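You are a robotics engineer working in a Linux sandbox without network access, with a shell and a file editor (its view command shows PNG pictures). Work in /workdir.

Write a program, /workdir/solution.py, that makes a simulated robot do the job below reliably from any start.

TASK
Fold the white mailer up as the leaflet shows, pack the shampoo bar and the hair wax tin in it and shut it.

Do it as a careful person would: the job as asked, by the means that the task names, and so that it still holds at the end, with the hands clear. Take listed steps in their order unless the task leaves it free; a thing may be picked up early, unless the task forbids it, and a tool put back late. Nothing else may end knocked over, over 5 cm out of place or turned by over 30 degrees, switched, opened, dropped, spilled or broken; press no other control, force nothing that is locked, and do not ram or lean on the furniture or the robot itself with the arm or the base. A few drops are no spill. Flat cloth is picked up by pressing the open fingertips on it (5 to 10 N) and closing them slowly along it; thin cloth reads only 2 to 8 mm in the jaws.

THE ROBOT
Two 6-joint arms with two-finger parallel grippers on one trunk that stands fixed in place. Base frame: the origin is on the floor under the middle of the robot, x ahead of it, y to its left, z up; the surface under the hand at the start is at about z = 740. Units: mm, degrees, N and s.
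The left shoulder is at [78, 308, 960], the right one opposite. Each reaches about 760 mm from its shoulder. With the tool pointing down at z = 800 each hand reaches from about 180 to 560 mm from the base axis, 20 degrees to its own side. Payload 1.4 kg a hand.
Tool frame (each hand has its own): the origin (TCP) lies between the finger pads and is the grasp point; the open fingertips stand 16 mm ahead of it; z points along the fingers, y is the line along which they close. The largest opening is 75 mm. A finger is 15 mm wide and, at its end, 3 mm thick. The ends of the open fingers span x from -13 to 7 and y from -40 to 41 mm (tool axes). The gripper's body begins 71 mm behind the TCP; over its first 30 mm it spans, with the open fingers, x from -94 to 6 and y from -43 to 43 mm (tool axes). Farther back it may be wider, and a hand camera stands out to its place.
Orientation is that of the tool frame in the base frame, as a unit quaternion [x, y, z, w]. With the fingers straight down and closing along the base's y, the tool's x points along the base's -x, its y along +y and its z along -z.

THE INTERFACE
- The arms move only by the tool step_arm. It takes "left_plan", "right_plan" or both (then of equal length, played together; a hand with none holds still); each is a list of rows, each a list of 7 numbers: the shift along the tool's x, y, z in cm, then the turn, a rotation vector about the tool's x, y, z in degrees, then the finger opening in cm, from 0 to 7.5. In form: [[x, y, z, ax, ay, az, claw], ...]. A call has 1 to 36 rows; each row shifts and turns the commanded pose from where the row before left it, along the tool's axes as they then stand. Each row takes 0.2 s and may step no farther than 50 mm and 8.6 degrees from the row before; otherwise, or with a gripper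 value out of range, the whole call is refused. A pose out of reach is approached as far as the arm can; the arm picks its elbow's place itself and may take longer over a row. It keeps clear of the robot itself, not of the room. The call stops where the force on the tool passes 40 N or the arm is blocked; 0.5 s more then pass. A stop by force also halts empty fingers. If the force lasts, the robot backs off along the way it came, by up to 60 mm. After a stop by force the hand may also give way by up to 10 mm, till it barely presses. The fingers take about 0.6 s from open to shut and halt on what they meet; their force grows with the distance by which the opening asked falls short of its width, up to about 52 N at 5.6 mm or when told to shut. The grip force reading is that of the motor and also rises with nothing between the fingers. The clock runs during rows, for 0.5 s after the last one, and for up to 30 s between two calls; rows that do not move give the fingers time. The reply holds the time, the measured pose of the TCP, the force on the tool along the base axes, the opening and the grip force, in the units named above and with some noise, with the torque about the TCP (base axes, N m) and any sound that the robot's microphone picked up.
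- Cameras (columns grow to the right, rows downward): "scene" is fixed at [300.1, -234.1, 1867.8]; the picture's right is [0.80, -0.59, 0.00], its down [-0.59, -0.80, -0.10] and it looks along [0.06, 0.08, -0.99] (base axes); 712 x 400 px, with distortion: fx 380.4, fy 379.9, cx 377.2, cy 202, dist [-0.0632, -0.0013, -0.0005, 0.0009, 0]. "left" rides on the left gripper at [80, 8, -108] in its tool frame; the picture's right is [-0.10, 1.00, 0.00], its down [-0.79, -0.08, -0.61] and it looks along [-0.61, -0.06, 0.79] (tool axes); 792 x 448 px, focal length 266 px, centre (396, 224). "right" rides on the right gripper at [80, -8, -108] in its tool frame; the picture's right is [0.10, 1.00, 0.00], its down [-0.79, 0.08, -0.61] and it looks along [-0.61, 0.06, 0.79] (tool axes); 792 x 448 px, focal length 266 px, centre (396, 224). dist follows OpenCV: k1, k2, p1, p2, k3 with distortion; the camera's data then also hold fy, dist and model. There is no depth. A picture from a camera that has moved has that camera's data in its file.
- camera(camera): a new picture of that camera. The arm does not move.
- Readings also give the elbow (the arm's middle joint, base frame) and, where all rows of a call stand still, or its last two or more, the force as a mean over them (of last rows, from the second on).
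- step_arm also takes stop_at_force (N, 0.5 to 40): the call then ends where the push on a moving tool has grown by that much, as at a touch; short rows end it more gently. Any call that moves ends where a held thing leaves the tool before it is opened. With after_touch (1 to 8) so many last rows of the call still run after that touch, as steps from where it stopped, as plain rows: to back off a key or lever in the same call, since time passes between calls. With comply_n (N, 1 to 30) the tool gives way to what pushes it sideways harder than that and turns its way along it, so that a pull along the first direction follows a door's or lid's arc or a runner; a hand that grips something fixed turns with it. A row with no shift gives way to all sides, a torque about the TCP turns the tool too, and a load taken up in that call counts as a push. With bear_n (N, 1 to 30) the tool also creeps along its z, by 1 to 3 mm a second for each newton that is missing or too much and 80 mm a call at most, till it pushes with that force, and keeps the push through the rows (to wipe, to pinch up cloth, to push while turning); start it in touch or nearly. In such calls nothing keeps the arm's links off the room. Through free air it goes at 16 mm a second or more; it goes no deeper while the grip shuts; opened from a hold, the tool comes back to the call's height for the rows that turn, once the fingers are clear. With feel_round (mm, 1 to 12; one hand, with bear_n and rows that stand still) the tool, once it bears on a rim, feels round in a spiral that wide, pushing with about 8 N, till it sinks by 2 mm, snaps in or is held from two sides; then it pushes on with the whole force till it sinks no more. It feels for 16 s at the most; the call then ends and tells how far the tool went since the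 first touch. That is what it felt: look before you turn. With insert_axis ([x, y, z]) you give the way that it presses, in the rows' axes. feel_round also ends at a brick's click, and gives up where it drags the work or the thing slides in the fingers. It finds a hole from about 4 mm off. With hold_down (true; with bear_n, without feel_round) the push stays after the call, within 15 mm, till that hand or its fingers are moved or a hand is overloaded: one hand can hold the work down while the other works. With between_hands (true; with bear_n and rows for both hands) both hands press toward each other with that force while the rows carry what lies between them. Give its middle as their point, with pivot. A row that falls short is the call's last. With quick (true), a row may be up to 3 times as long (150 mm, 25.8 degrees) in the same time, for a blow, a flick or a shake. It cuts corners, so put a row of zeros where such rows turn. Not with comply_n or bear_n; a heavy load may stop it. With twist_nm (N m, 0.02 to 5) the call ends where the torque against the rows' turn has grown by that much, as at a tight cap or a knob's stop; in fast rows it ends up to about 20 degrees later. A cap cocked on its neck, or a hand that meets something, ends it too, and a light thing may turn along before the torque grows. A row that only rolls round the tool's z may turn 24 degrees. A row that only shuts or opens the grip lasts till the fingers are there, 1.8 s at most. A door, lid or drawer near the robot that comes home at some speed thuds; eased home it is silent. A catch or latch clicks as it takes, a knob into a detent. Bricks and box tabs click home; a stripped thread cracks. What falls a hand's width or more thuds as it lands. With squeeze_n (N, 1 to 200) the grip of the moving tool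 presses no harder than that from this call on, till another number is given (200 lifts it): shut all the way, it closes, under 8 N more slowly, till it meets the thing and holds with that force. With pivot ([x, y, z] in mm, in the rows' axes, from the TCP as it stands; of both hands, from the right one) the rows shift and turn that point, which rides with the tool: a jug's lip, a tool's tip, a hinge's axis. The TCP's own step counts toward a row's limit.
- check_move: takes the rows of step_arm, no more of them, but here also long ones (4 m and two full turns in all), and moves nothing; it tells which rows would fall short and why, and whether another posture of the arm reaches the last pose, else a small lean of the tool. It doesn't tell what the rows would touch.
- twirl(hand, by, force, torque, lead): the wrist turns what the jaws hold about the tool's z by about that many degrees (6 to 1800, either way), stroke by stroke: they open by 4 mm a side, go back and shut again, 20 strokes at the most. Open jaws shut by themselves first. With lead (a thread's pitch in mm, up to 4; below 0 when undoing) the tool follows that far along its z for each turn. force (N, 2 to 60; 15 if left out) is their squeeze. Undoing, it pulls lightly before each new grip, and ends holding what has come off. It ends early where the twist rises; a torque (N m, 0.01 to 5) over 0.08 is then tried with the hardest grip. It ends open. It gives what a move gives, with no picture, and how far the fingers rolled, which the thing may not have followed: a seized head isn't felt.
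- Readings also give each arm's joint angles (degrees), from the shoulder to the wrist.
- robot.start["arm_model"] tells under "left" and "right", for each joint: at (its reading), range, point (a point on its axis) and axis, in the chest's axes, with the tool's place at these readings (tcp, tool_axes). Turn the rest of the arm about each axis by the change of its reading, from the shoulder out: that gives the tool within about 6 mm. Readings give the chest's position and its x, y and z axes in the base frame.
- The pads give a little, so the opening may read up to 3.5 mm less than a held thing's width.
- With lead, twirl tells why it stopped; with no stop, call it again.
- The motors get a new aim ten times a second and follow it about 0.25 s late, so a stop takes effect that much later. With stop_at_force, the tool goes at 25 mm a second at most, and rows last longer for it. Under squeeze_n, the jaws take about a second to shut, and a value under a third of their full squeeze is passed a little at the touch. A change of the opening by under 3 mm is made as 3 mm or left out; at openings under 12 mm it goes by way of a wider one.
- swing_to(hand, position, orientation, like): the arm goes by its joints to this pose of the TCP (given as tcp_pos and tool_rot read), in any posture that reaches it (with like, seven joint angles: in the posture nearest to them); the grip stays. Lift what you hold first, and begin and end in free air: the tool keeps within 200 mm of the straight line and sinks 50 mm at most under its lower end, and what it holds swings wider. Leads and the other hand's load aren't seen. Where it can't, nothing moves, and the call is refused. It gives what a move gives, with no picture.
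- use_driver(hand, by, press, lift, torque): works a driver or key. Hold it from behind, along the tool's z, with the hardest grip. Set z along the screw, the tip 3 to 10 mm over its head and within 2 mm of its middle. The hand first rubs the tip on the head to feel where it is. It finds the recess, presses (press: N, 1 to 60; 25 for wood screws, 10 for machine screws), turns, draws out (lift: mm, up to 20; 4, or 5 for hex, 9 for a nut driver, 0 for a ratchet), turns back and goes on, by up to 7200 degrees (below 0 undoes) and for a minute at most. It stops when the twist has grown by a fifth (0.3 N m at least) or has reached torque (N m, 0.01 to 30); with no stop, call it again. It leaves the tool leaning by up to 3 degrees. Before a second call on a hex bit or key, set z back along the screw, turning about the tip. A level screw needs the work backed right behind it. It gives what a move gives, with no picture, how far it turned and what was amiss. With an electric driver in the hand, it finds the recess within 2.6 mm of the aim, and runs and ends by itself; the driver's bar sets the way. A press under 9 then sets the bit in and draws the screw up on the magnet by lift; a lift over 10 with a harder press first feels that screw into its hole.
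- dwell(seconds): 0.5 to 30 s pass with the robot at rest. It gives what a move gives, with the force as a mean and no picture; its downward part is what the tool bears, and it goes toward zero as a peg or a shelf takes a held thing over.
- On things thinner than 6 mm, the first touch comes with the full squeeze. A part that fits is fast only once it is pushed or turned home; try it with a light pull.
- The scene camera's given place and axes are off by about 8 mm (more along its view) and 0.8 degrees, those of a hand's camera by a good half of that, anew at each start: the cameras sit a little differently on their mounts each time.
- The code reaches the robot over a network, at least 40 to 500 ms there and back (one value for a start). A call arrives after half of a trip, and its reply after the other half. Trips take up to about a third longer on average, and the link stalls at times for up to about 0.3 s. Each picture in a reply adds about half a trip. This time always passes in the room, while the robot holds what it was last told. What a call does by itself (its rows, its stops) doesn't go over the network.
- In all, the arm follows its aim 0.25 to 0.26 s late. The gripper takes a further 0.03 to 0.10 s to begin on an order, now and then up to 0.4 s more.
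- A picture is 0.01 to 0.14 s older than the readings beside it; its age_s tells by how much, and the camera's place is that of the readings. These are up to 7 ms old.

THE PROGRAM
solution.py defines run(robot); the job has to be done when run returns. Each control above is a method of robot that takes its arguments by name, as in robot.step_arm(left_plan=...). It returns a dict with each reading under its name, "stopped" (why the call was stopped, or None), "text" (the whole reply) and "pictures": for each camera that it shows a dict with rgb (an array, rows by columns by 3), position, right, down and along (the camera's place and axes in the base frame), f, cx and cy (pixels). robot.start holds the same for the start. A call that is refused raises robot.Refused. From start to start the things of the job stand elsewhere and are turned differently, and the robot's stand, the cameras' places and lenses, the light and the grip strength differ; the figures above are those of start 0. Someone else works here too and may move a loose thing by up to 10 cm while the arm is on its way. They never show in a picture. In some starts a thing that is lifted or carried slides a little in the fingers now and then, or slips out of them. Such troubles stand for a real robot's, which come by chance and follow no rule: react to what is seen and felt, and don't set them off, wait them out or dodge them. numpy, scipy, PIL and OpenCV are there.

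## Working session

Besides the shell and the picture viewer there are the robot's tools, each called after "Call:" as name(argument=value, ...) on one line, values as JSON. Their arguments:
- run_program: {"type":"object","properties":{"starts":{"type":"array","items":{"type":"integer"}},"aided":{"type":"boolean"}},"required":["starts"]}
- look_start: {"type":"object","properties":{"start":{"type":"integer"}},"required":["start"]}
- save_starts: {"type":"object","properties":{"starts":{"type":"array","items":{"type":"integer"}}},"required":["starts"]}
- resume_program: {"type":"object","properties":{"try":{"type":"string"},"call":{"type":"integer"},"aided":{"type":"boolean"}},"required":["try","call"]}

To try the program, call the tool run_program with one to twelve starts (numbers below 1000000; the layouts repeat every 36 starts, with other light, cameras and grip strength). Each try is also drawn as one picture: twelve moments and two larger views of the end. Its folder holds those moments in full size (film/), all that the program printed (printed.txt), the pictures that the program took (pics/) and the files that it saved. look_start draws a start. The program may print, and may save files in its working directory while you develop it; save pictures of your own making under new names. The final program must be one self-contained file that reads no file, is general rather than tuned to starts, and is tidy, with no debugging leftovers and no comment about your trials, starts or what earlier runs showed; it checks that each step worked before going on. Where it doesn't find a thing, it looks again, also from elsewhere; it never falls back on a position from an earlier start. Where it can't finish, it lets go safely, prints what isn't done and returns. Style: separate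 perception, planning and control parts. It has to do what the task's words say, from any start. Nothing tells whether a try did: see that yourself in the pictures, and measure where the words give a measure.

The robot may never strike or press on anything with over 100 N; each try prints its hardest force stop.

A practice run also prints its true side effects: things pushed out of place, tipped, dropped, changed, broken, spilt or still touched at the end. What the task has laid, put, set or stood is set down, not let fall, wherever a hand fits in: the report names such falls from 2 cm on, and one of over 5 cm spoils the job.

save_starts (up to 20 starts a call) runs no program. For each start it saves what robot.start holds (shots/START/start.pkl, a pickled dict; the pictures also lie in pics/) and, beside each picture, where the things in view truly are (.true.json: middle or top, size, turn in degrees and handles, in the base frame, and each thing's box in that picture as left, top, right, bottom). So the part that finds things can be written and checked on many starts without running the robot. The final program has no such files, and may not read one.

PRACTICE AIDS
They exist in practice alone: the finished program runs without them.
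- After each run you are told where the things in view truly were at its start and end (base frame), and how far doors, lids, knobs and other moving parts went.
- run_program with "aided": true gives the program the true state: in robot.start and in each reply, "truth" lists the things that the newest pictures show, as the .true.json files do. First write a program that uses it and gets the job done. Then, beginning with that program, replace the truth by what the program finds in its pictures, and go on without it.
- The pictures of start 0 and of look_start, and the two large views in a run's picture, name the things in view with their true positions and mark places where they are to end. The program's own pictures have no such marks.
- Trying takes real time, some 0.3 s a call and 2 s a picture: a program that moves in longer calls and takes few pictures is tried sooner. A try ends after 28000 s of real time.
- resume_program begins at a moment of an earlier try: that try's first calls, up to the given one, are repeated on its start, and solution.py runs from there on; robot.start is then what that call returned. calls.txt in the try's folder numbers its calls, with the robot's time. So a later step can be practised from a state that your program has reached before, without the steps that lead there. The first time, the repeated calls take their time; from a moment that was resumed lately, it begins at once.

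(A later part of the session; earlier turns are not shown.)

View /workdir/tmp/a.png

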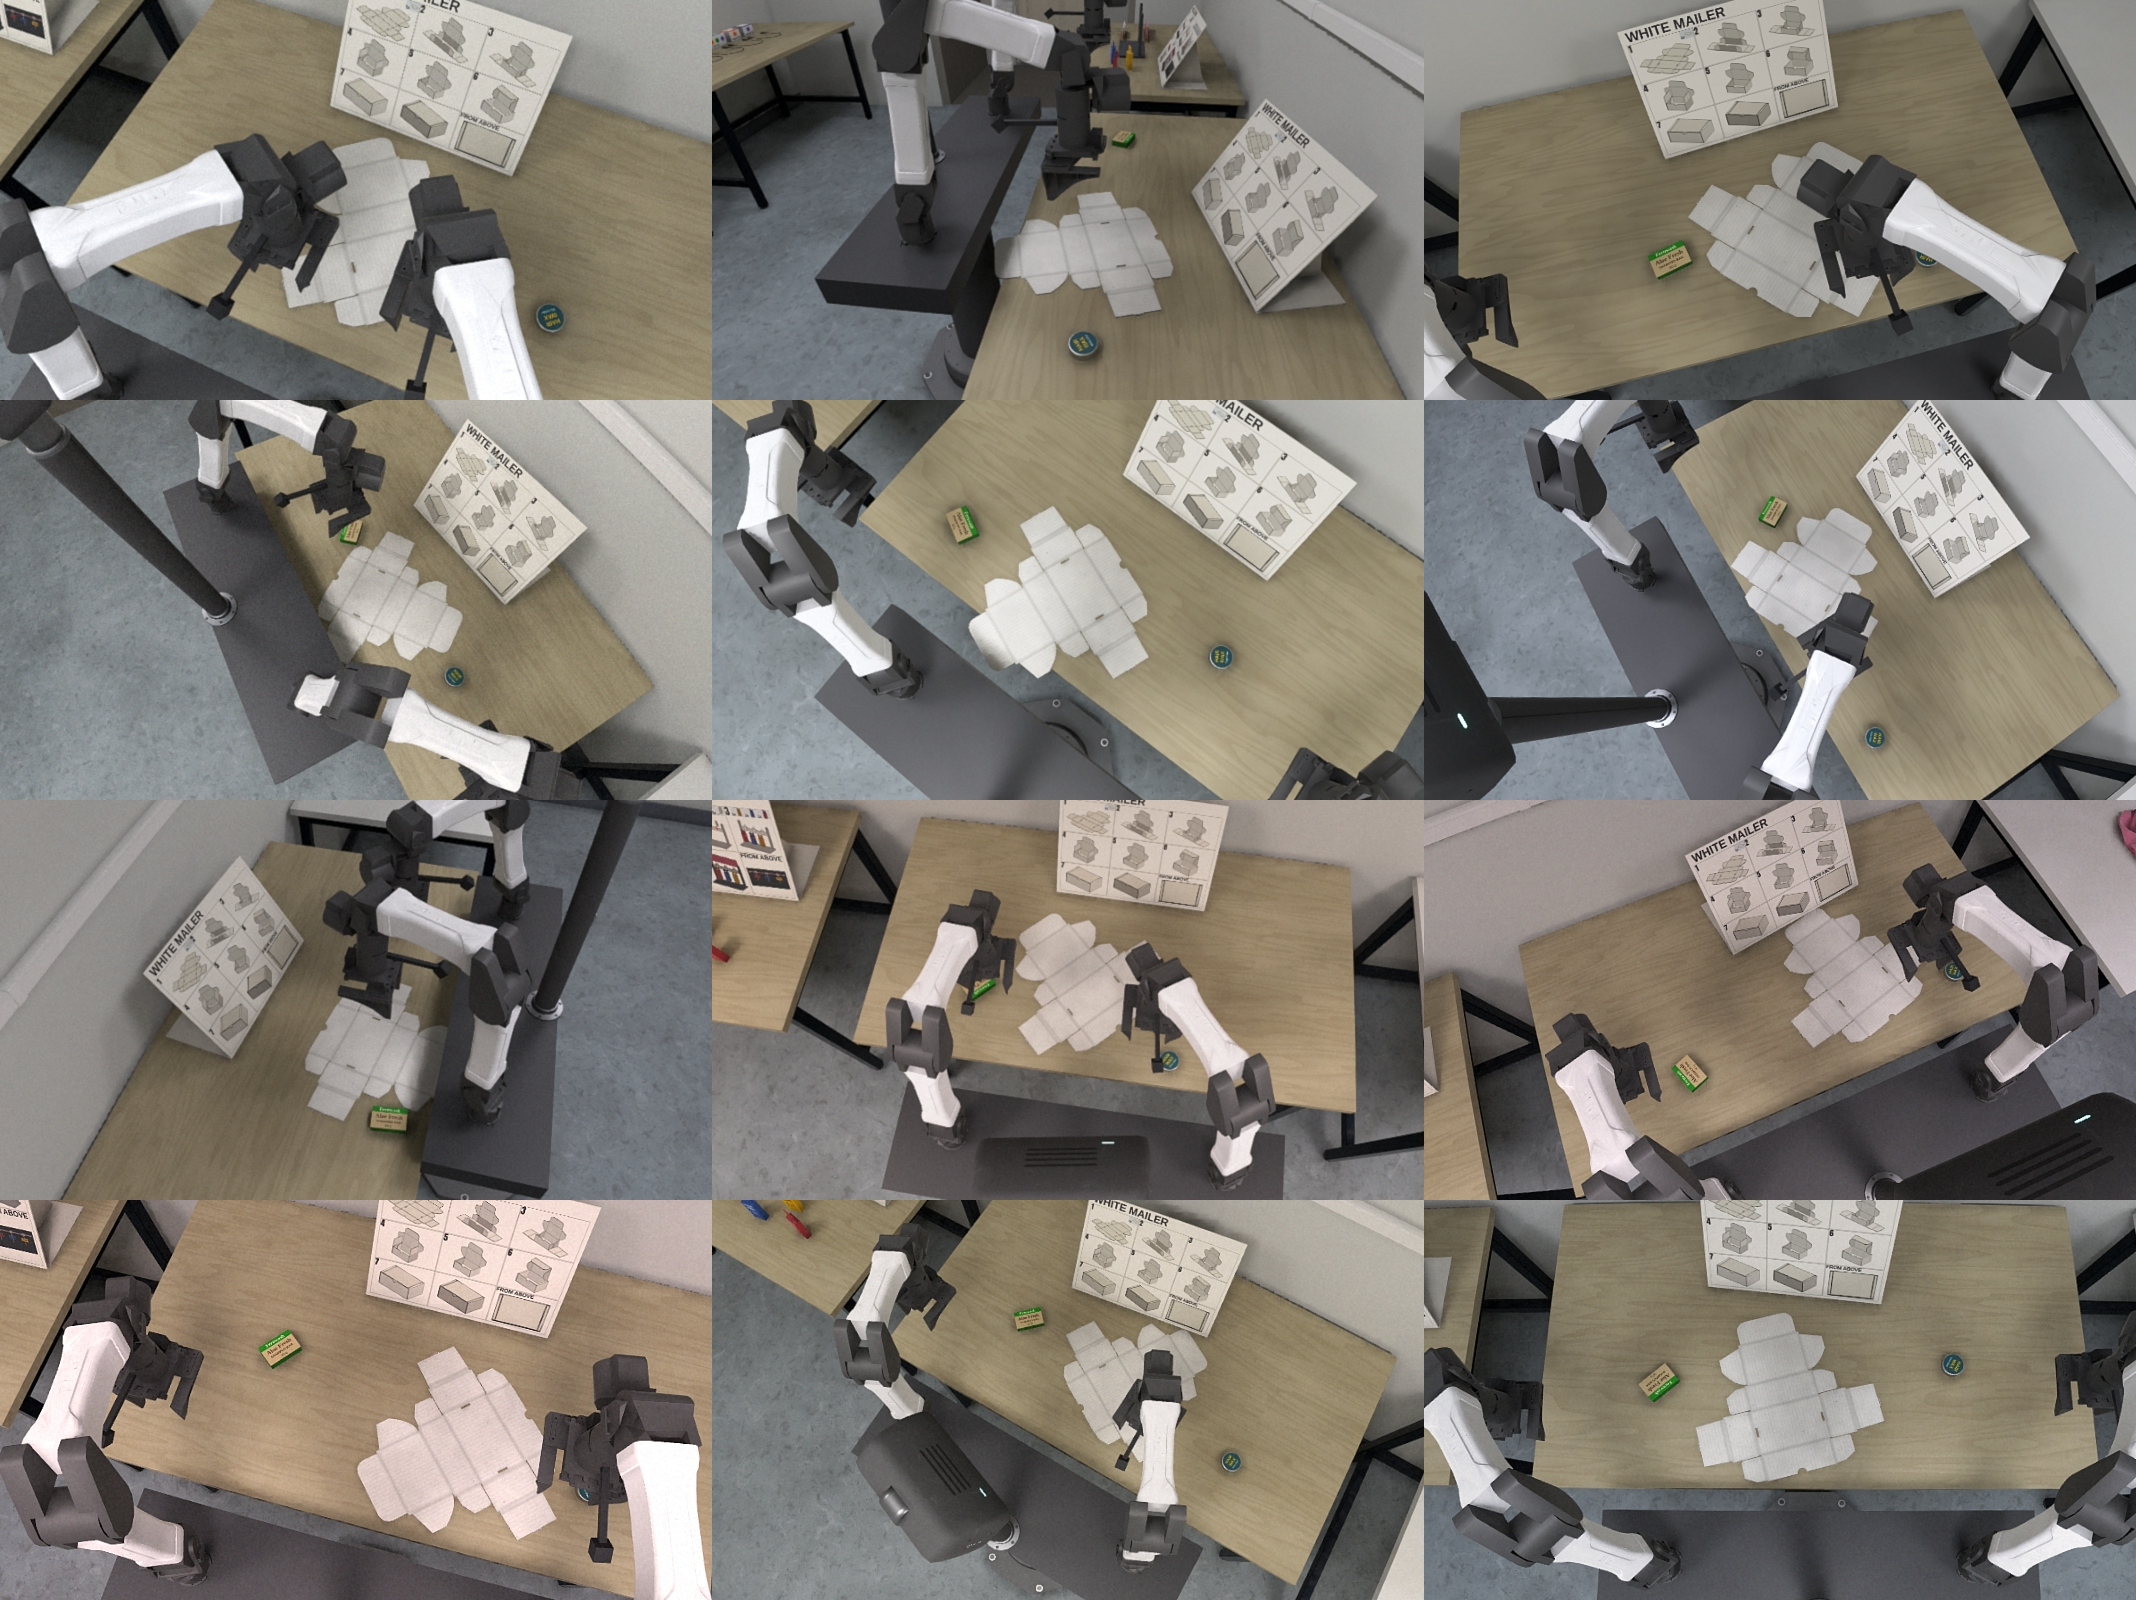

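View /workdir/tmp/b.png

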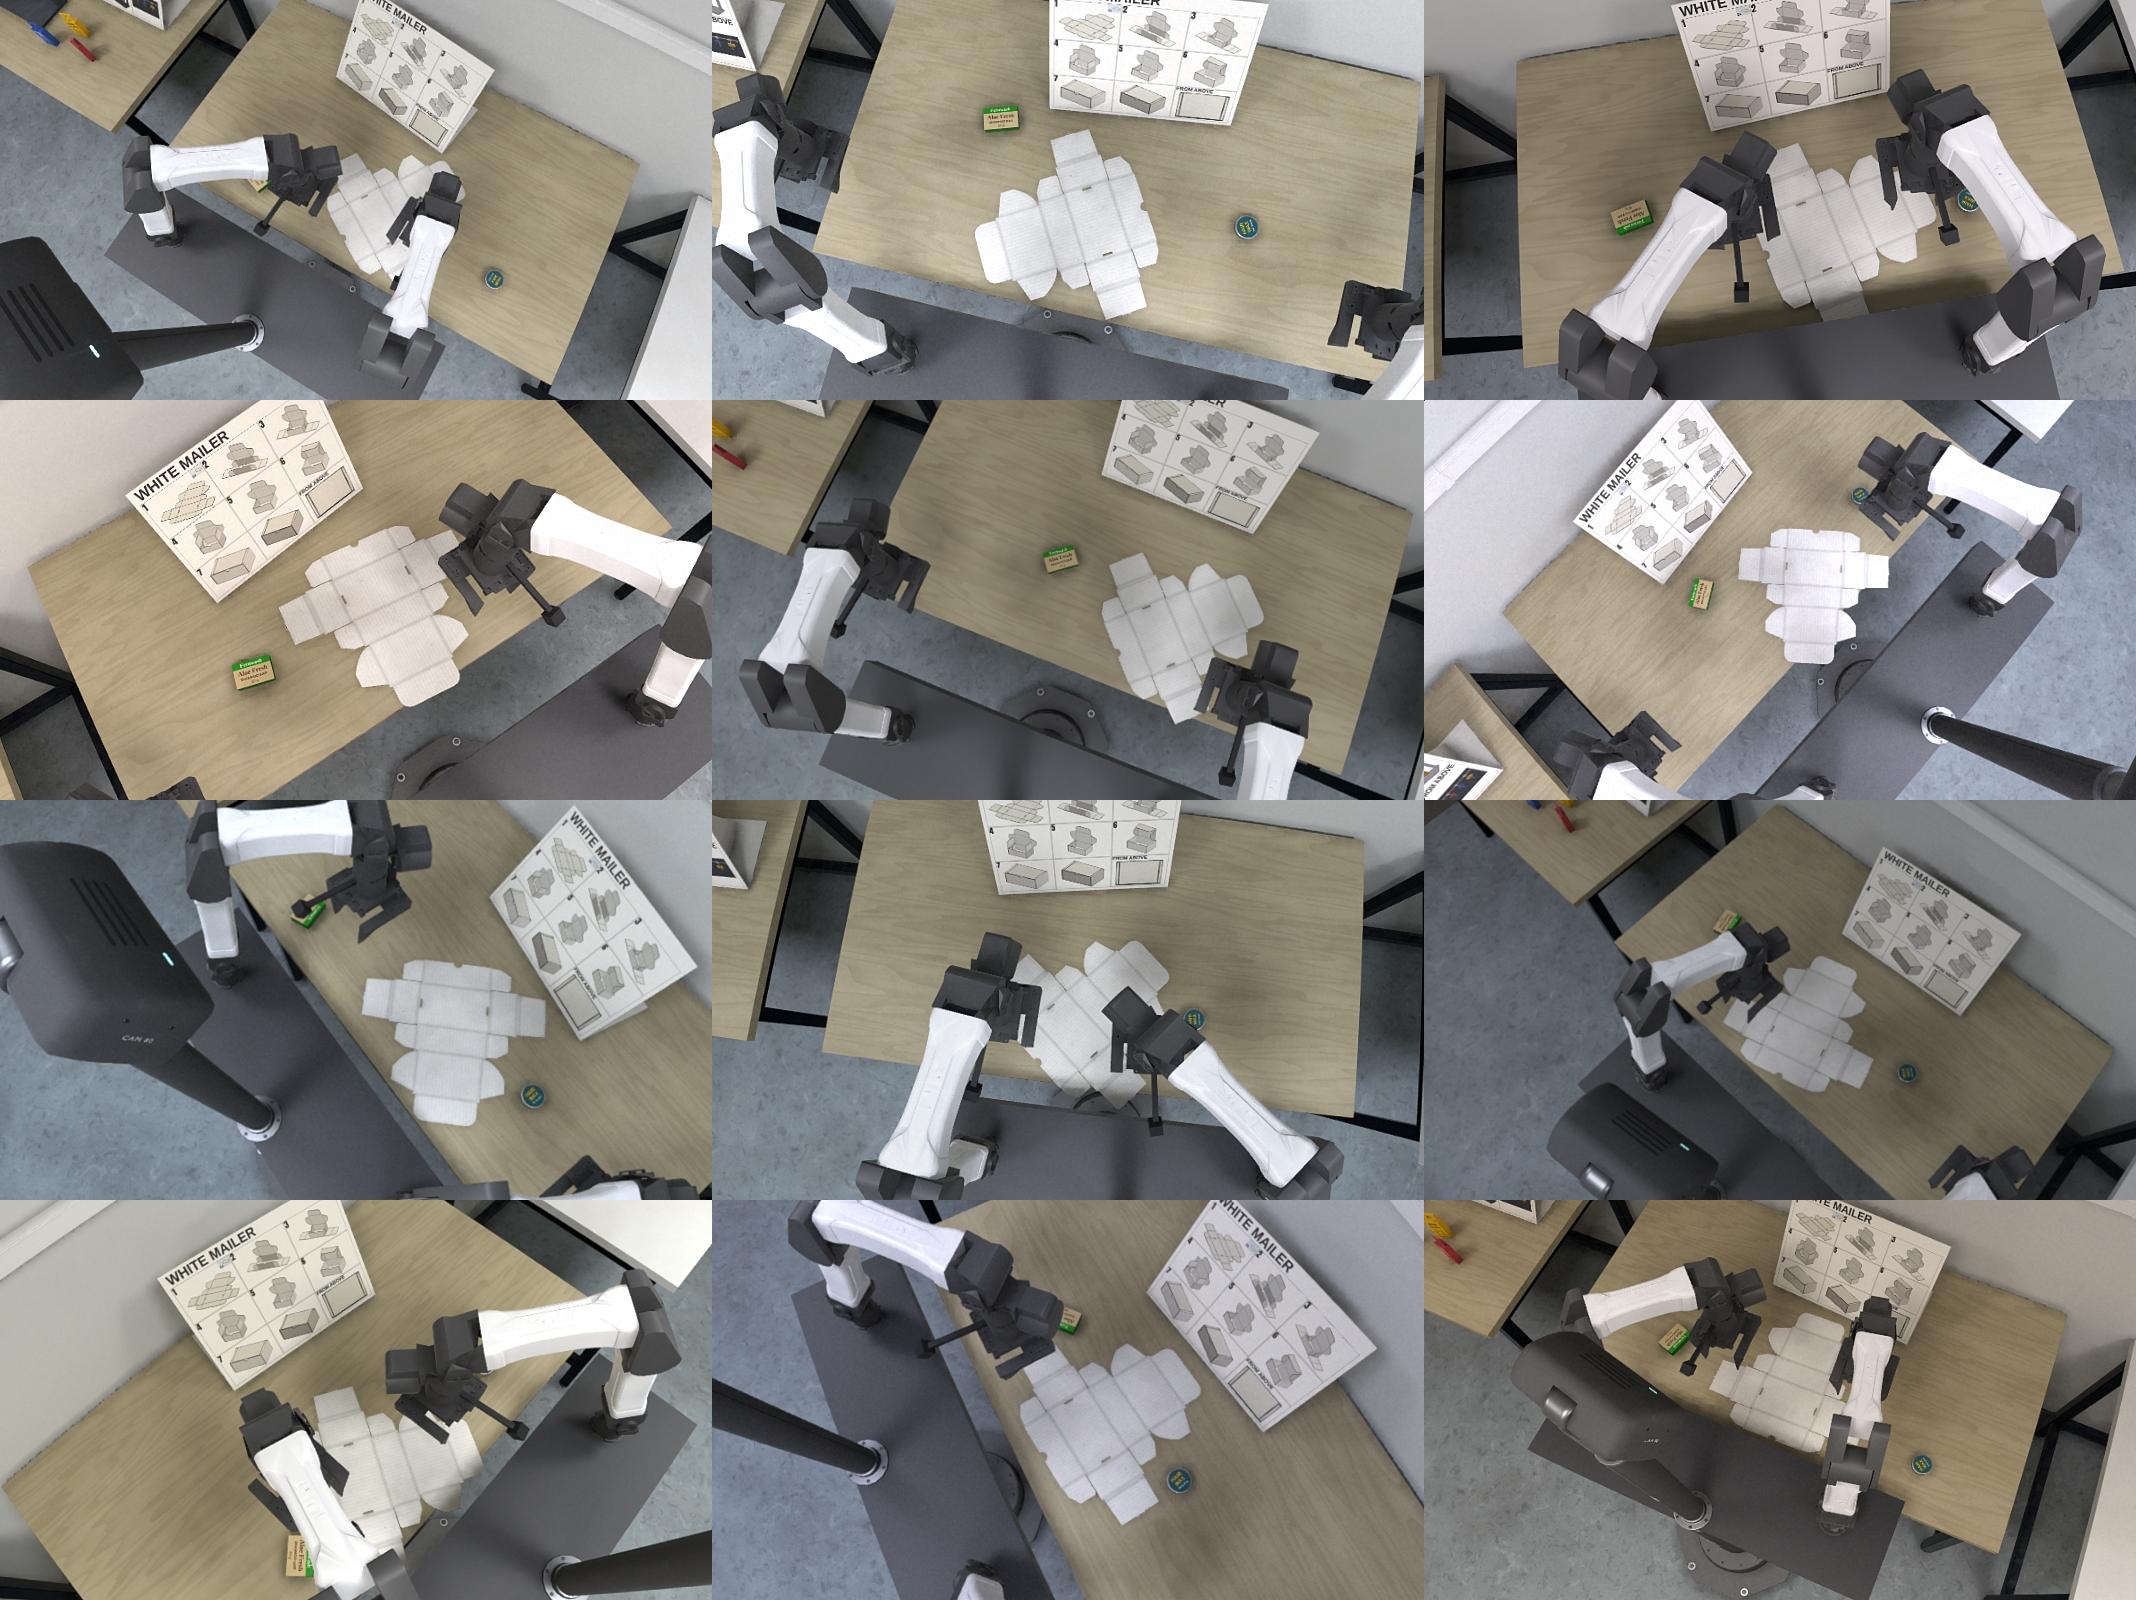

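```bash
cd /workdir; cat > solution.py <<'EOF'
import numpy as np, json, time
from scipy.spatial.transform import Rotation as Rot
def pose(r,h): return np.array(r[h+'_tcp_pos'],float), Rot.from_quat(r[h+'_tool_rot']).as_matrix()
def frame(z,x):
    z=np.array(z,float); z/=np.linalg.norm(z); x=np.array(x,float); x=x-z*(x@z); x/=np.linalg.norm(x)
    return np.column_stack([x,np.cross(z,x),z])
def rows_to(p,R,p1,R1,g,step=30,rs=7):
    rv=Rot.from_matrix(R.T@R1).as_rotvec()
    n=int(max(1,np.ceil(np.linalg.norm(p1-p)/step),np.ceil(np.degrees(np.linalg.norm(rv))/rs)))
    out=[];Rc=R
    for i in range(n):
        d=Rc.T@((p1-p)/n)
        out.append([*(d/10),*np.degrees(rv/n),g]); Rc=Rc@Rot.from_rotvec(rv/n).as_matrix()
    return [[float(v) for v in r] for r in out]
def run(robot):
    r=robot.start
    print([k for k in dir(robot) if not k.startswith('_')])
    def go(h,p1,R1,g=7.5):
        nonlocal r
        p,R=pose(r,h); rows=rows_to(p,R,np.array(p1,float),R1,g)
        for i in range(0,len(rows),36):
            t=time.time()
            r=robot.step_arm(**{h+'_plan':rows[i:i+36]})
        p,R=pose(r,h)
        print('go',h,p1,'->',p,np.degrees(Rot.from_matrix(R1.T@R).as_rotvec()).round(2),r['stopped'],list(r.get('pictures',{})),time.time()-t)
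    print(r['text'])
    go('right',[400,-150,980],frame([0.3,0.1,-1],[-1,0,0]))
    print(r['text']); print(r.keys())
    robot.camera(camera='right')
    go('right',[560,-130,960],frame([0.7,0.2,-1],[-1,0,0]))
    robot.camera(camera='right')
    go('right',[600,-130,900],frame([0.8,0.2,-1],[-1,0,0]))
    robot.camera(camera='right')
    go('right',[420,-20,900],frame([-0.3,0,-1],[-1,0,0]),0)
    robot.camera(camera='right')
    robot.camera(camera='scene')
    go('left',[420,250,900],frame([0,-0.2,-1],[0,1,0]),7.5)
    robot.camera(camera='left')
    go('left',[420,200,900],frame([0,-0.6,-1],[0,1,0]),7.5)
    robot.camera(camera='left')
    print(robot.check_move(left_plan=[[0,0,1,0,0,0,7.5]]))
EOF
python3 -c "
import json
for s in [25]:
  for c in ['scene','left','right']:
    for t in json.load(open(f'shots/{s}/pics/000_{c}.true.json'))['things']: print(c,t)
"
```

```text
scene {'name': 'white mailer', 'centre': [420.0, -5.0, 741.0], 'size': [166.0, 103.0, 3.0], 'yaw': 30.0, 'tilt': 0, 'foot_top_z': [740.0, 743.0], 'box': [351, 180, 419, 264]}
scene {'name': 'shampoo bar', 'centre': [601.0, 261.0, 750.0], 'size': [78.0, 52.0, 20.0], 'yaw': -72.0, 'tilt': 0, 'foot_top_z': [740.0, 760.0], 'box': [271, 106, 308, 132]}
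scene {'name': 'white mailer inside', 'top': [418.0, -1.0, 743.0], 'size': [122.0, 76.0], 'yaw': 30.0}
scene {'name': 'hair wax tin', 'centre': [477.0, -329.0, 749.0], 'size': [52.0, 52.0, 18.0], 'yaw': 31.0, 'tilt': 0, 'foot_top_z': [740.0, 758.0], 'box': [522, 215, 546, 239]}
scene {'name': 'white mailer tuck flap', 'centre': [300.0, 202.0, 741.0], 'handles': [[290.0, 219.0, 741.0]], 'moves': 'turns', 'axis': [0.87, 0.5, 0.0], 'pivot': [314.0, 179.0, 741.0], 'now': -0.0, 'shut_open': [90.0, 0.0], 'box': [263, 220, 300, 283]}
scene {'name': 'white mailer right lid wing', 'centre': [420.0, 183.0, 741.0], 'handles': [[434.0, 203.0, 741.0]], 'moves': 'turns', 'axis': [0.5, -0.87, 0.0], 'pivot': [402.0, 170.0, 741.0], 'now': 0.0, 'shut_open': [90.0, 0.0], 'box': [287, 189, 325, 217]}
scene {'name': 'white mailer lid', 'centre': [338.0, 136.0, 741.0], 'moves': 'turns', 'axis': [0.87, 0.5, 0.0], 'pivot': [363.0, 93.0, 741.0], 'now': -0.0, 'shut_open': [90.0, 0.0], 'box': [283, 205, 345, 281]}
left {'name': 'white mailer', 'centre': [420.0, -5.0, 741.0], 'size': [166.0, 103.0, 3.0], 'yaw': 30.0, 'tilt': 0, 'foot_top_z': [740.0, 743.0], 'box': [0, 188, 114, 271]}
left {'name': 'shampoo bar', 'centre': [601.0, 261.0, 750.0], 'size': [78.0, 52.0, 20.0], 'yaw': -72.0, 'tilt': 0, 'foot_top_z': [740.0, 760.0], 'box': [237, 274, 259, 293]}
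left {'name': 'white mailer inside', 'top': [418.0, -1.0, 743.0], 'size': [122.0, 76.0], 'yaw': 30.0}
left {'name': 'hair wax tin', 'centre': [477.0, -329.0, 749.0], 'size': [52.0, 52.0, 18.0], 'yaw': 31.0, 'tilt': 0, 'foot_top_z': [740.0, 758.0]}
left {'name': 'white mailer tuck flap', 'centre': [300.0, 202.0, 741.0], 'handles': [[290.0, 219.0, 741.0]], 'moves': 'turns', 'axis': [0.87, 0.5, 0.0], 'pivot': [314.0, 179.0, 741.0], 'now': -0.0, 'shut_open': [90.0, 0.0], 'box': [0, 49, 165, 174]}
left {'name': 'white mailer right lid wing', 'centre': [420.0, 183.0, 741.0], 'handles': [[434.0, 203.0, 741.0]], 'moves': 'turns', 'axis': [0.5, -0.87, 0.0], 'pivot': [402.0, 170.0, 741.0], 'now': 0.0, 'shut_open': [90.0, 0.0], 'box': [122, 179, 187, 224]}
left {'name': 'white mailer lid', 'centre': [338.0, 136.0, 741.0], 'moves': 'turns', 'axis': [0.87, 0.5, 0.0], 'pivot': [363.0, 93.0, 741.0], 'now': -0.0, 'shut_open': [90.0, 0.0], 'box': [0, 80, 156, 217]}
right {'name': 'white mailer', 'centre': [420.0, -5.0, 741.0], 'size': [166.0, 103.0, 3.0], 'yaw': 30.0, 'tilt': 0, 'foot_top_z': [740.0, 743.0], 'box': [639, 149, 723, 248]}
right {'name': 'shampoo bar', 'centre': [601.0, 261.0, 750.0], 'size': [78.0, 52.0, 20.0], 'yaw': -72.0, 'tilt': 0, 'foot_top_z': [740.0, 760.0], 'box': [717, 268, 784, 298]}
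right {'name': 'white mailer inside', 'top': [418.0, -1.0, 743.0], 'size': [122.0, 76.0], 'yaw': 30.0}
right {'name': 'hair wax tin', 'centre': [477.0, -329.0, 749.0], 'size': [52.0, 52.0, 18.0], 'yaw': 31.0, 'tilt': 0, 'foot_top_z': [740.0, 758.0], 'box': [461, 220, 466, 240]}
right {'name': 'white mailer tuck flap', 'centre': [300.0, 202.0, 741.0], 'handles': [[290.0, 219.0, 741.0]], 'moves': 'turns', 'axis': [0.87, 0.5, 0.0], 'pivot': [314.0, 179.0, 741.0], 'now': -0.0, 'shut_open': [90.0, 0.0]}
right {'name': 'white mailer right lid wing', 'centre': [420.0, 183.0, 741.0], 'handles': [[434.0, 203.0, 741.0]], 'moves': 'turns', 'axis': [0.5, -0.87, 0.0], 'pivot': [402.0, 170.0, 741.0], 'now': 0.0, 'shut_open': [90.0, 0.0], 'box': [753, 199, 792, 222]}
right {'name': 'white mailer lid', 'centre': [338.0, 136.0, 741.0], 'moves': 'turns', 'axis': [0.87, 0.5, 0.0], 'pivot': [363.0, 93.0, 741.0], 'now': -0.0, 'shut_open': [90.0, 0.0], 'box': [753, 131, 792, 210]}
```

Call:
run_program(starts=[25], aided=true)

```text
start 25: the program ran to its end; ended at 16 s after 14 calls; force stops 0; side effects: none; picture: runs/003_start25/film.png
truly, at the start (base frame, mm): white mailer middle [420.0, -5.0, 741.0], turned 30.0 degrees; shampoo bar middle [601.0, 261.0, 750.0], turned -72.0 degrees; white mailer inside top [418.0, -1.0, 743.0], turned 30.0 degrees; hair wax tin middle [477.0, -329.0, 749.0], turned 31.0 degrees; white mailer tuck flap middle [300.0, 202.0, 741.0], turned to -0.0 degrees (shut 90.0, open 0.0); white mailer right lid wing middle [420.0, 183.0, 741.0], turned to 0.0 degrees (shut 90.0, open 0.0); white mailer lid middle [338.0, 136.0, 741.0], turned to -0.0 degrees (shut 90.0, open 0.0)
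truly, at the end (base frame, mm): white mailer middle [420.0, -5.0, 741.0], turned 30.0 degrees; shampoo bar middle [601.0, 261.0, 750.0], turned -72.0 degrees; white mailer inside top [418.0, -1.0, 743.0], turned 30.0 degrees; hair wax tin middle [477.0, -329.0, 749.0], turned 31.0 degrees; white mailer right lid wing middle [420.0, 183.0, 741.0], turned to 0.0 degrees (shut 90.0, open 0.0); white mailer front wall middle [461.0, -75.0, 741.0], turned to 0.0 degrees (shut 90.0, open 0.0); white mailer right front ear middle [549.0, -23.0, 741.0], turned to -0.0 degrees (shut 90.0, open 0.0); white mailer right back ear middle [468.0, 116.0, 741.0], turned to 0.0 degrees (shut 90.0, open 0.0); white mailer lid middle [338.0, 136.0, 741.0], turned to -0.0 degrees (shut 90.0, open 0.0); white mailer right outer wall middle [518.0, 52.0, 741.0], turned to -0.0 degrees (shut 90.0, open 0.0); white mailer tuck flap middle [300.0, 202.0, 741.0], turned to -0.0 degrees (shut 90.0, open 0.0); white mailer back wall middle [379.0, 66.0, 741.0], turned to -0.0 degrees (shut 90.0, open 0.0); white mailer left front ear middle [371.0, -126.0, 741.0], turned to -0.0 degrees (shut 90.0, open 0.0); white mailer right wall top middle [548.0, 69.0, 741.0], turned to -0.0 degrees (shut 90.0, open 0.0); white mailer right inner wall middle [576.0, 86.0, 741.0], turned to -0.0 degrees (shut 90.0, open 0.0); white mailer left outer wall middle [321.0, -62.0, 741.0], turned to -0.0 degrees (shut 90.0, open 0.0)
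truly, parts that move: white mailer tuck flap turns from 90 (shut) to 0 (open) degrees: -0 at the start, -0 to -0 on the way, -0 at the end; white mailer right lid wing turns from 90 (shut) to 0 (open) degrees: 0 at the start, 0 to 0 on the way, 0 at the end; white mailer lid turns from 90 (shut) to 0 (open) degrees: -0 at the start, -0 to -0 on the way, -0 at the end; white mailer left front ear turns from 90 (shut) to 0 (open) degrees: -0 at the start, -0 to -0 on the way, -0 at the end; white mailer front wall turns from 90 (shut) to 0 (open) degrees: 0 at the start, 0 to 0 on the way, 0 at the end; white mailer left outer wall turns from 90 (shut) to 0 (open) degrees: -0 at the start, -0 to -0 on the way, -0 at the end; white mailer left wall top turns from 90 (shut) to 0 (open) degrees: -0 at the start, -0 to -0 on the way, -0 at the end; white mailer left inner wall turns from 90 (shut) to 0 (open) degrees: -0 at the start, -0 to -0 on the way, -0 at the end
 [740.0, 758.0]}, {'name': 'white mailer right lid wing', 'centre': [420.0, 183.0, 741.0], 'handles': [[434.0, 203.0, 741.0]], 'moves': 'turns', 'axis': [0.5, -0.87, 0.0], 'pivot': [402.0, 170.0, 741.0], 'now': 0.0, 'shut_open': [90.0, 0.0]}, {'name': 'white mailer front wall', 'centre': [461.0, -75.0, 741.0], 'moves': 'turns', 'axis': [-0.87, -0.5, 0.0], 'pivot': [446.0, -49.0, 741.0], 'now': 0.0, 'shut_open': [90.0, 0.0]}, {'name': 'white mailer right front ear', 'centre': [549.0, -23.0, 741.0], 'handles': [[562.0, -11.0, 741.0]], 'moves': 'turns', 'axis': [0.5, -0.87, 0.0], 'pivot': [530.0, -36.0, 741.0], 'now': -0.0, 'shut_open': [90.0, 0.0]}, {'name': 'white mailer right back ear', 'centre': [468.0, 116.0, 741.0], 'handles': [[485.0, 121.0, 741.0]], 'moves': 'turns', 'axis': [0.5, -0.87, 0.0], 'pivot': [448.0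, 107.0, 741.0], 'now': 0.0, 'shut_open': [90.0, 0.0]}, {'name': 'white mailer lid', 'centre': [338.0, 136.0, 741.0], 'moves': 'turns', 'axis': [0.87, 0.5, 0.0], 'pivot': [363.0, 93.0, 741.0], 'now': -0.0, 'shut_open': [90.0, 0.0]}, {'name': 'white mailer right outer wall', 'centre': [518.0, 52.0, 741.0], 'moves': 'turns', 'axis': [0.5, -0.87, 0.0], 'pivot': [492.0, 37.0, 741.0], 'now': -0.0, 'shut_open': [90.0, 0.0]}, {'name': 'white mailer tuck flap', 'centre': [300.0, 202.0, 741.0], 'handles': [[290.0, 219.0, 741.0]], 'moves': 'turns', 'axis': [0.87, 0.5, 0.0], 'pivot': [314.0, 179.0, 741.0], 'now': -0.0, 'shut_open': [90.0, 0.0]}, {'name': 'white mailer back wall', 'centre': [379.0, 66.0, 741.0], 'moves': 'turns', 'axis': [0.87, 0.5, 0.0], 'pivot': [394.0, 40.0, 741.0], 'now': -0.0, 'shut_open': [90.0, 0.0]}, {'name': 'white mailer left front ear', 'centre': [371.0, -126.0, 741.0], 'handles': [[355.0, -131.0, 741.0]], 'moves': 'turns', 'axis': [-0.5, 0.87, 0.0], 'pivot': [392.0, -116.0, 741.0], 'now': -0.0, 'shut_open': [90.0, 0.0]}, {'name': 'white mailer right wall top', 'centre': [548.0, 69.0, 741.0], 'moves': 'turns', 'axis': [0.5, -0.87, 0.0], 'pivot': [545.0, 68.0, 741.0], 'now': -0.0, 'shut_open': [90.0, 0.0]}, {'name': 'white mailer right inner wall', 'centre': [576.0, 86.0, 741.0], 'handles': [[596.0, 97.0, 741.0]], 'moves': 'turns', 'axis': [0.5, -0.87, 0.0], 'pivot': [551.0, 71.0, 741.0], 'now': -0.0, 'shut_open': [90.0, 0.0]}, {'name': 'white mailer left outer wall', 'centre': [321.0, -62.0, 741.0], 'moves': 'turns', 'axis': [-0.5, 0.87, 0.0], 'pivot': [348.0, -46.0, 741.0], 'now': -0.0, 'shut_open': [90.0, 0.0]}], 'pictures': {}}
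```

```bash
cd /workdir; ls -R runs/003_start25 | head -60; cut -c1-400 runs/003_start25/printed.txt | head -90; cat runs/003_start25/calls.txt | cut -c1-200
```

```text
runs/003_start25:
calls.txt
film
film.png
pics
printed.txt
solution.py

runs/003_start25/film:
00_0s.png
01_0s.png
02_6s.png
03_6s.png
04_6s.png
05_10s.png
06_10s.png
07_15s.png
08_15s.png
09_15s.png
10_16s.png
11_16s.png

runs/003_start25/pics:
000_left.json
000_left.png
000_right.json
000_right.png
000_scene.json
000_scene.png
002_right.json
002_right.png
005_right.json
005_right.png
007_right.json
007_right.png
009_right.json
009_right.png
010_scene.json
010_scene.png
012_left.json
012_left.png
015_left.json
015_left.png
['Refused', 'start']
t: 0.0
left_tcp_pos: [334.5, 514.9, 952.0]
left_tool_rot: [-0.002, 1.0, 0.006, 0.001]
left_force: [0.9, 0.5, -0.1]
left_wrist_torque: [-0.02, 0.05, 0.03]
left_gripper_width: 75.1
left_grasp_force: 0.1
left_joint angles: [-33.8, 24.6, 0.0, 80.9, 74.0, 90.6, -33.6]
left_elbow: [168.0, 371.8, 1200.0]
right_tcp_pos: [258.4, -470.2, 1014.7]
right_tool_rot: [0.001, 1.0, -0.004, 0.002]
right_force: [-0.2, -0.6, -0.6]
right_wrist_torque: [-0.01, 0.01, 0.01]
right_gripper_width: 75.1
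right_grasp_force: 0.0
right_joint angles: [-34.9, 5.2, 0.0, 91.2, 83.1, 90.3, -34.8]
right_elbow: [96.0, -325.1, 1223.1]
chest position: [-0.1, -0.0, 960.0]
chest axes: [[1.0, 0.0, 0.0], [0.0, 1.0, 0.0], [0.0, 0.0, 1.0]]
go right [400, -150, 980] -> [ 399.8 -151.9  980.5] [ 0.13  0.28 -0.14] None [] 2.186631679534912
t: 3.3
left_tcp_pos: [334.6, 514.9, 952.0]
left_tool_rot: [-0.002, 1.0, 0.007, 0.001]
left_force: [-0.2, -1.0, 0.2]
left_wrist_torque: [0.0, 0.01, 0.02]
left_gripper_width: 75.1
left_grasp_force: 0.1
left_joint angles: [-33.8, 24.6, 0.0, 80.9, 74.0, 90.6, -33.6]
left_elbow: [168.0, 371.8, 1200.0]
right_tcp_pos: [399.8, -151.9, 980.5]
right_tool_rot: [0.006, 0.989, 0.048, 0.142]
right_force: [4.0, 0.8, 2.5]
right_wrist_torque: [-0.03, 0.1, 0.06]
right_gripper_width: 75.1
right_grasp_force: 0.0
right_joint angles: [21.4, 14.5, 0.0, 87.7, 60.6, 90.9, 22.0]
right_elbow: [139.9, -268.9, 1216.1]
right joints allow a turn about the tool's z of: [90.0, -140.0]
chest position: [-0.1, -0.0, 960.0]
chest axes: [[1.0, 0.0, 0.0], [0.0, 1.0, 0.0], [0.0, 0.0, 1.0]]
dict_keys(['stopped', 'text', 't', 'left_tcp_pos', 'left_tool_rot', 'left_force', 'left_wrist_torque', 'left_gripper_width', 'left_grasp_force', 'left_joint angles', 'left_elbow', 'right_tcp_pos', 'right_tool_rot', 'right_force', 'right_wrist_torque', 'right_gripper_width', 'right_grasp_force', 'right_joint angles', 'right_elbow', "right joints allow a turn about the tool's z of", 'chest position'
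go right [560, -130, 960] -> [ 558.3 -129.1  960.7] [ 0.13  0.32 -0.03] None [] 1.2930803298950195
go right [600, -130, 900] -> [ 600.2 -127.9  900.7] [-0.25 -0.26  0.28] None [] 1.012155532836914
go right [420, -20, 900] -> [492.9 -66.9 899.6] [ -4.33 -22.08   0.88] None [] 1.4155666828155518
go left [420, 250, 900] -> [417.4 252.9 900.8] [-0.06  0.11 -0.64] None [] 2.3573431968688965
go left [420, 200, 900] -> [420.7 196.8 900.2] [0.29 0.22 0.76] None [] 1.0103063583374023
{'stopped': None, 'text': 'every row is in reach', 'every row is in reach': '', 'truth': [{'name': 'white mailer', 'centre': [420.0, -5.0, 741.0], 'size': [166.0, 103.0, 3.0], 'yaw': 30.0, 'tilt': 0, 'foot_top_z': [740.0, 743.0]}, {'name': 'shampoo bar', 'centre': [601.0, 261.0, 750.0], 'size': [78.0, 52.0, 20.0], 'yaw': -72.0, 'tilt': 0, 'foot_top_z': [740.0, 760.0]}, {'name': 'white mailer insid
1 3.3 s step_arm
2 3.5 s camera
3 5.5 s step_arm
4 5.8 s camera
5 7.2 s step_arm
6 7.4 s camera
7 9.4 s step_arm
8 9.7 s camera
9 10.0 s camera
10 13.4 s step_arm
11 13.6 s camera
12 15.1 s step_arm
13 15.3 s camera
14 15.6 s check_move
```

View /workdir/runs/003_start25/film.png

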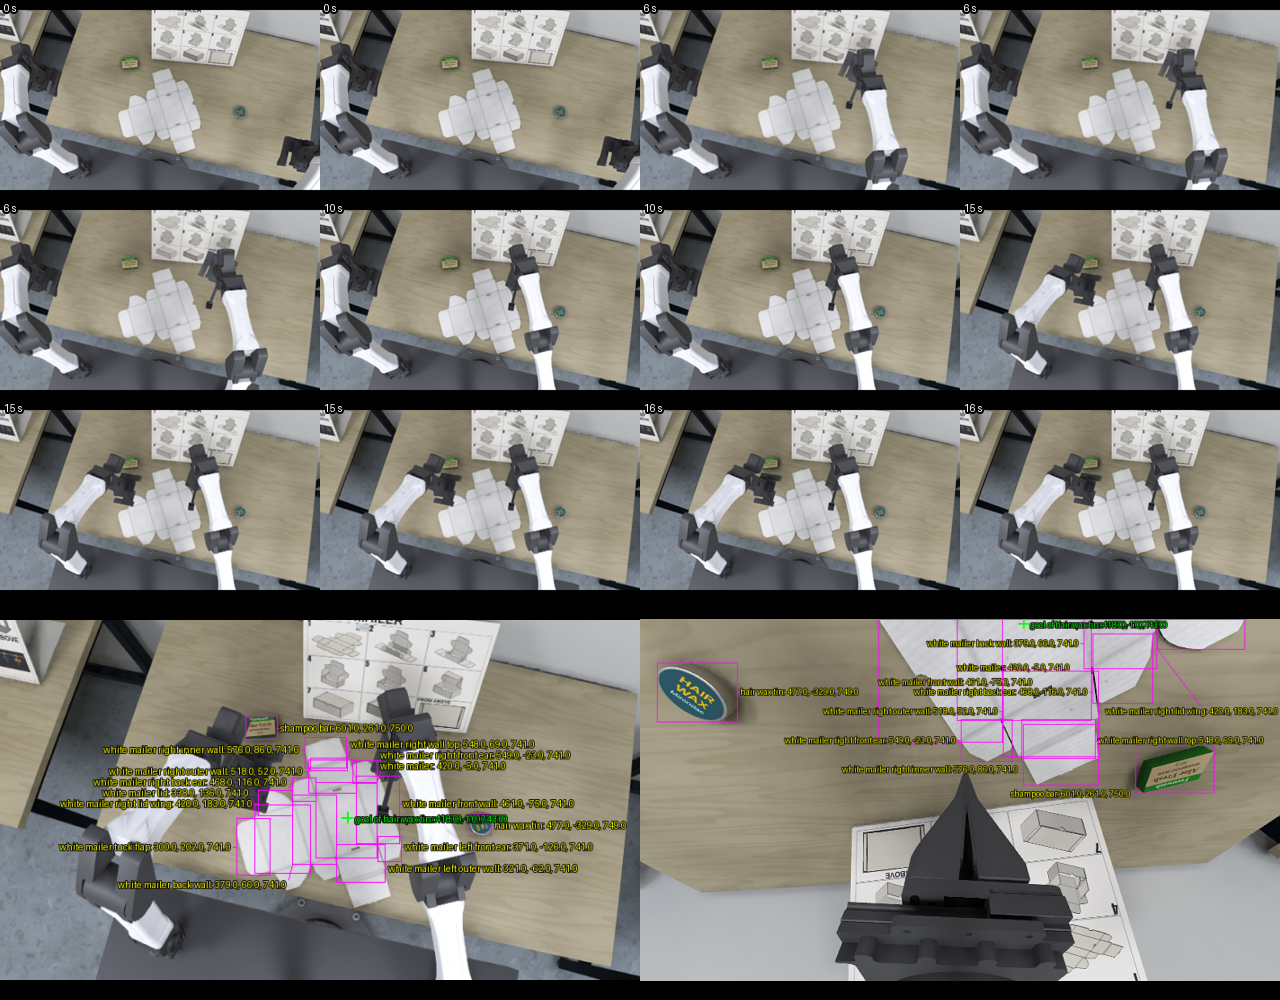

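```bash
cd /workdir; python3 -c "
import cv2,numpy as np
d='runs/003_start25/pics/'
a=cv2.imread(d+'005_right.png');b=cv2.imread(d+'007_right.png')
cv2.imwrite('tmp/a.png',cv2.resize(np.vstack([a[::-1,::-1],b[::-1,::-1]]),None,fx=2,fy=2,interpolation=cv2.INTER_CUBIC))
"; grep -a "every row" runs/003_start25/printed.txt | cut -c1-100;  sed -n 42p runs/003_start25/printed.txt
```

```text
{'stopped': None, 'text': 'every row is in reach', 'every row is in reach': '', 'truth': [{'name': '
dict_keys(['stopped', 'text', 't', 'left_tcp_pos', 'left_tool_rot', 'left_force', 'left_wrist_torque', 'left_gripper_width', 'left_grasp_force', 'left_joint angles', 'left_elbow', 'right_tcp_pos', 'right_tool_rot', 'right_force', 'right_wrist_torque', 'right_gripper_width', 'right_grasp_force', 'right_joint angles', 'right_elbow', "right joints allow a turn about the tool's z of", 'chest position', 'chest axes', 'truth', 'pictures'])
```

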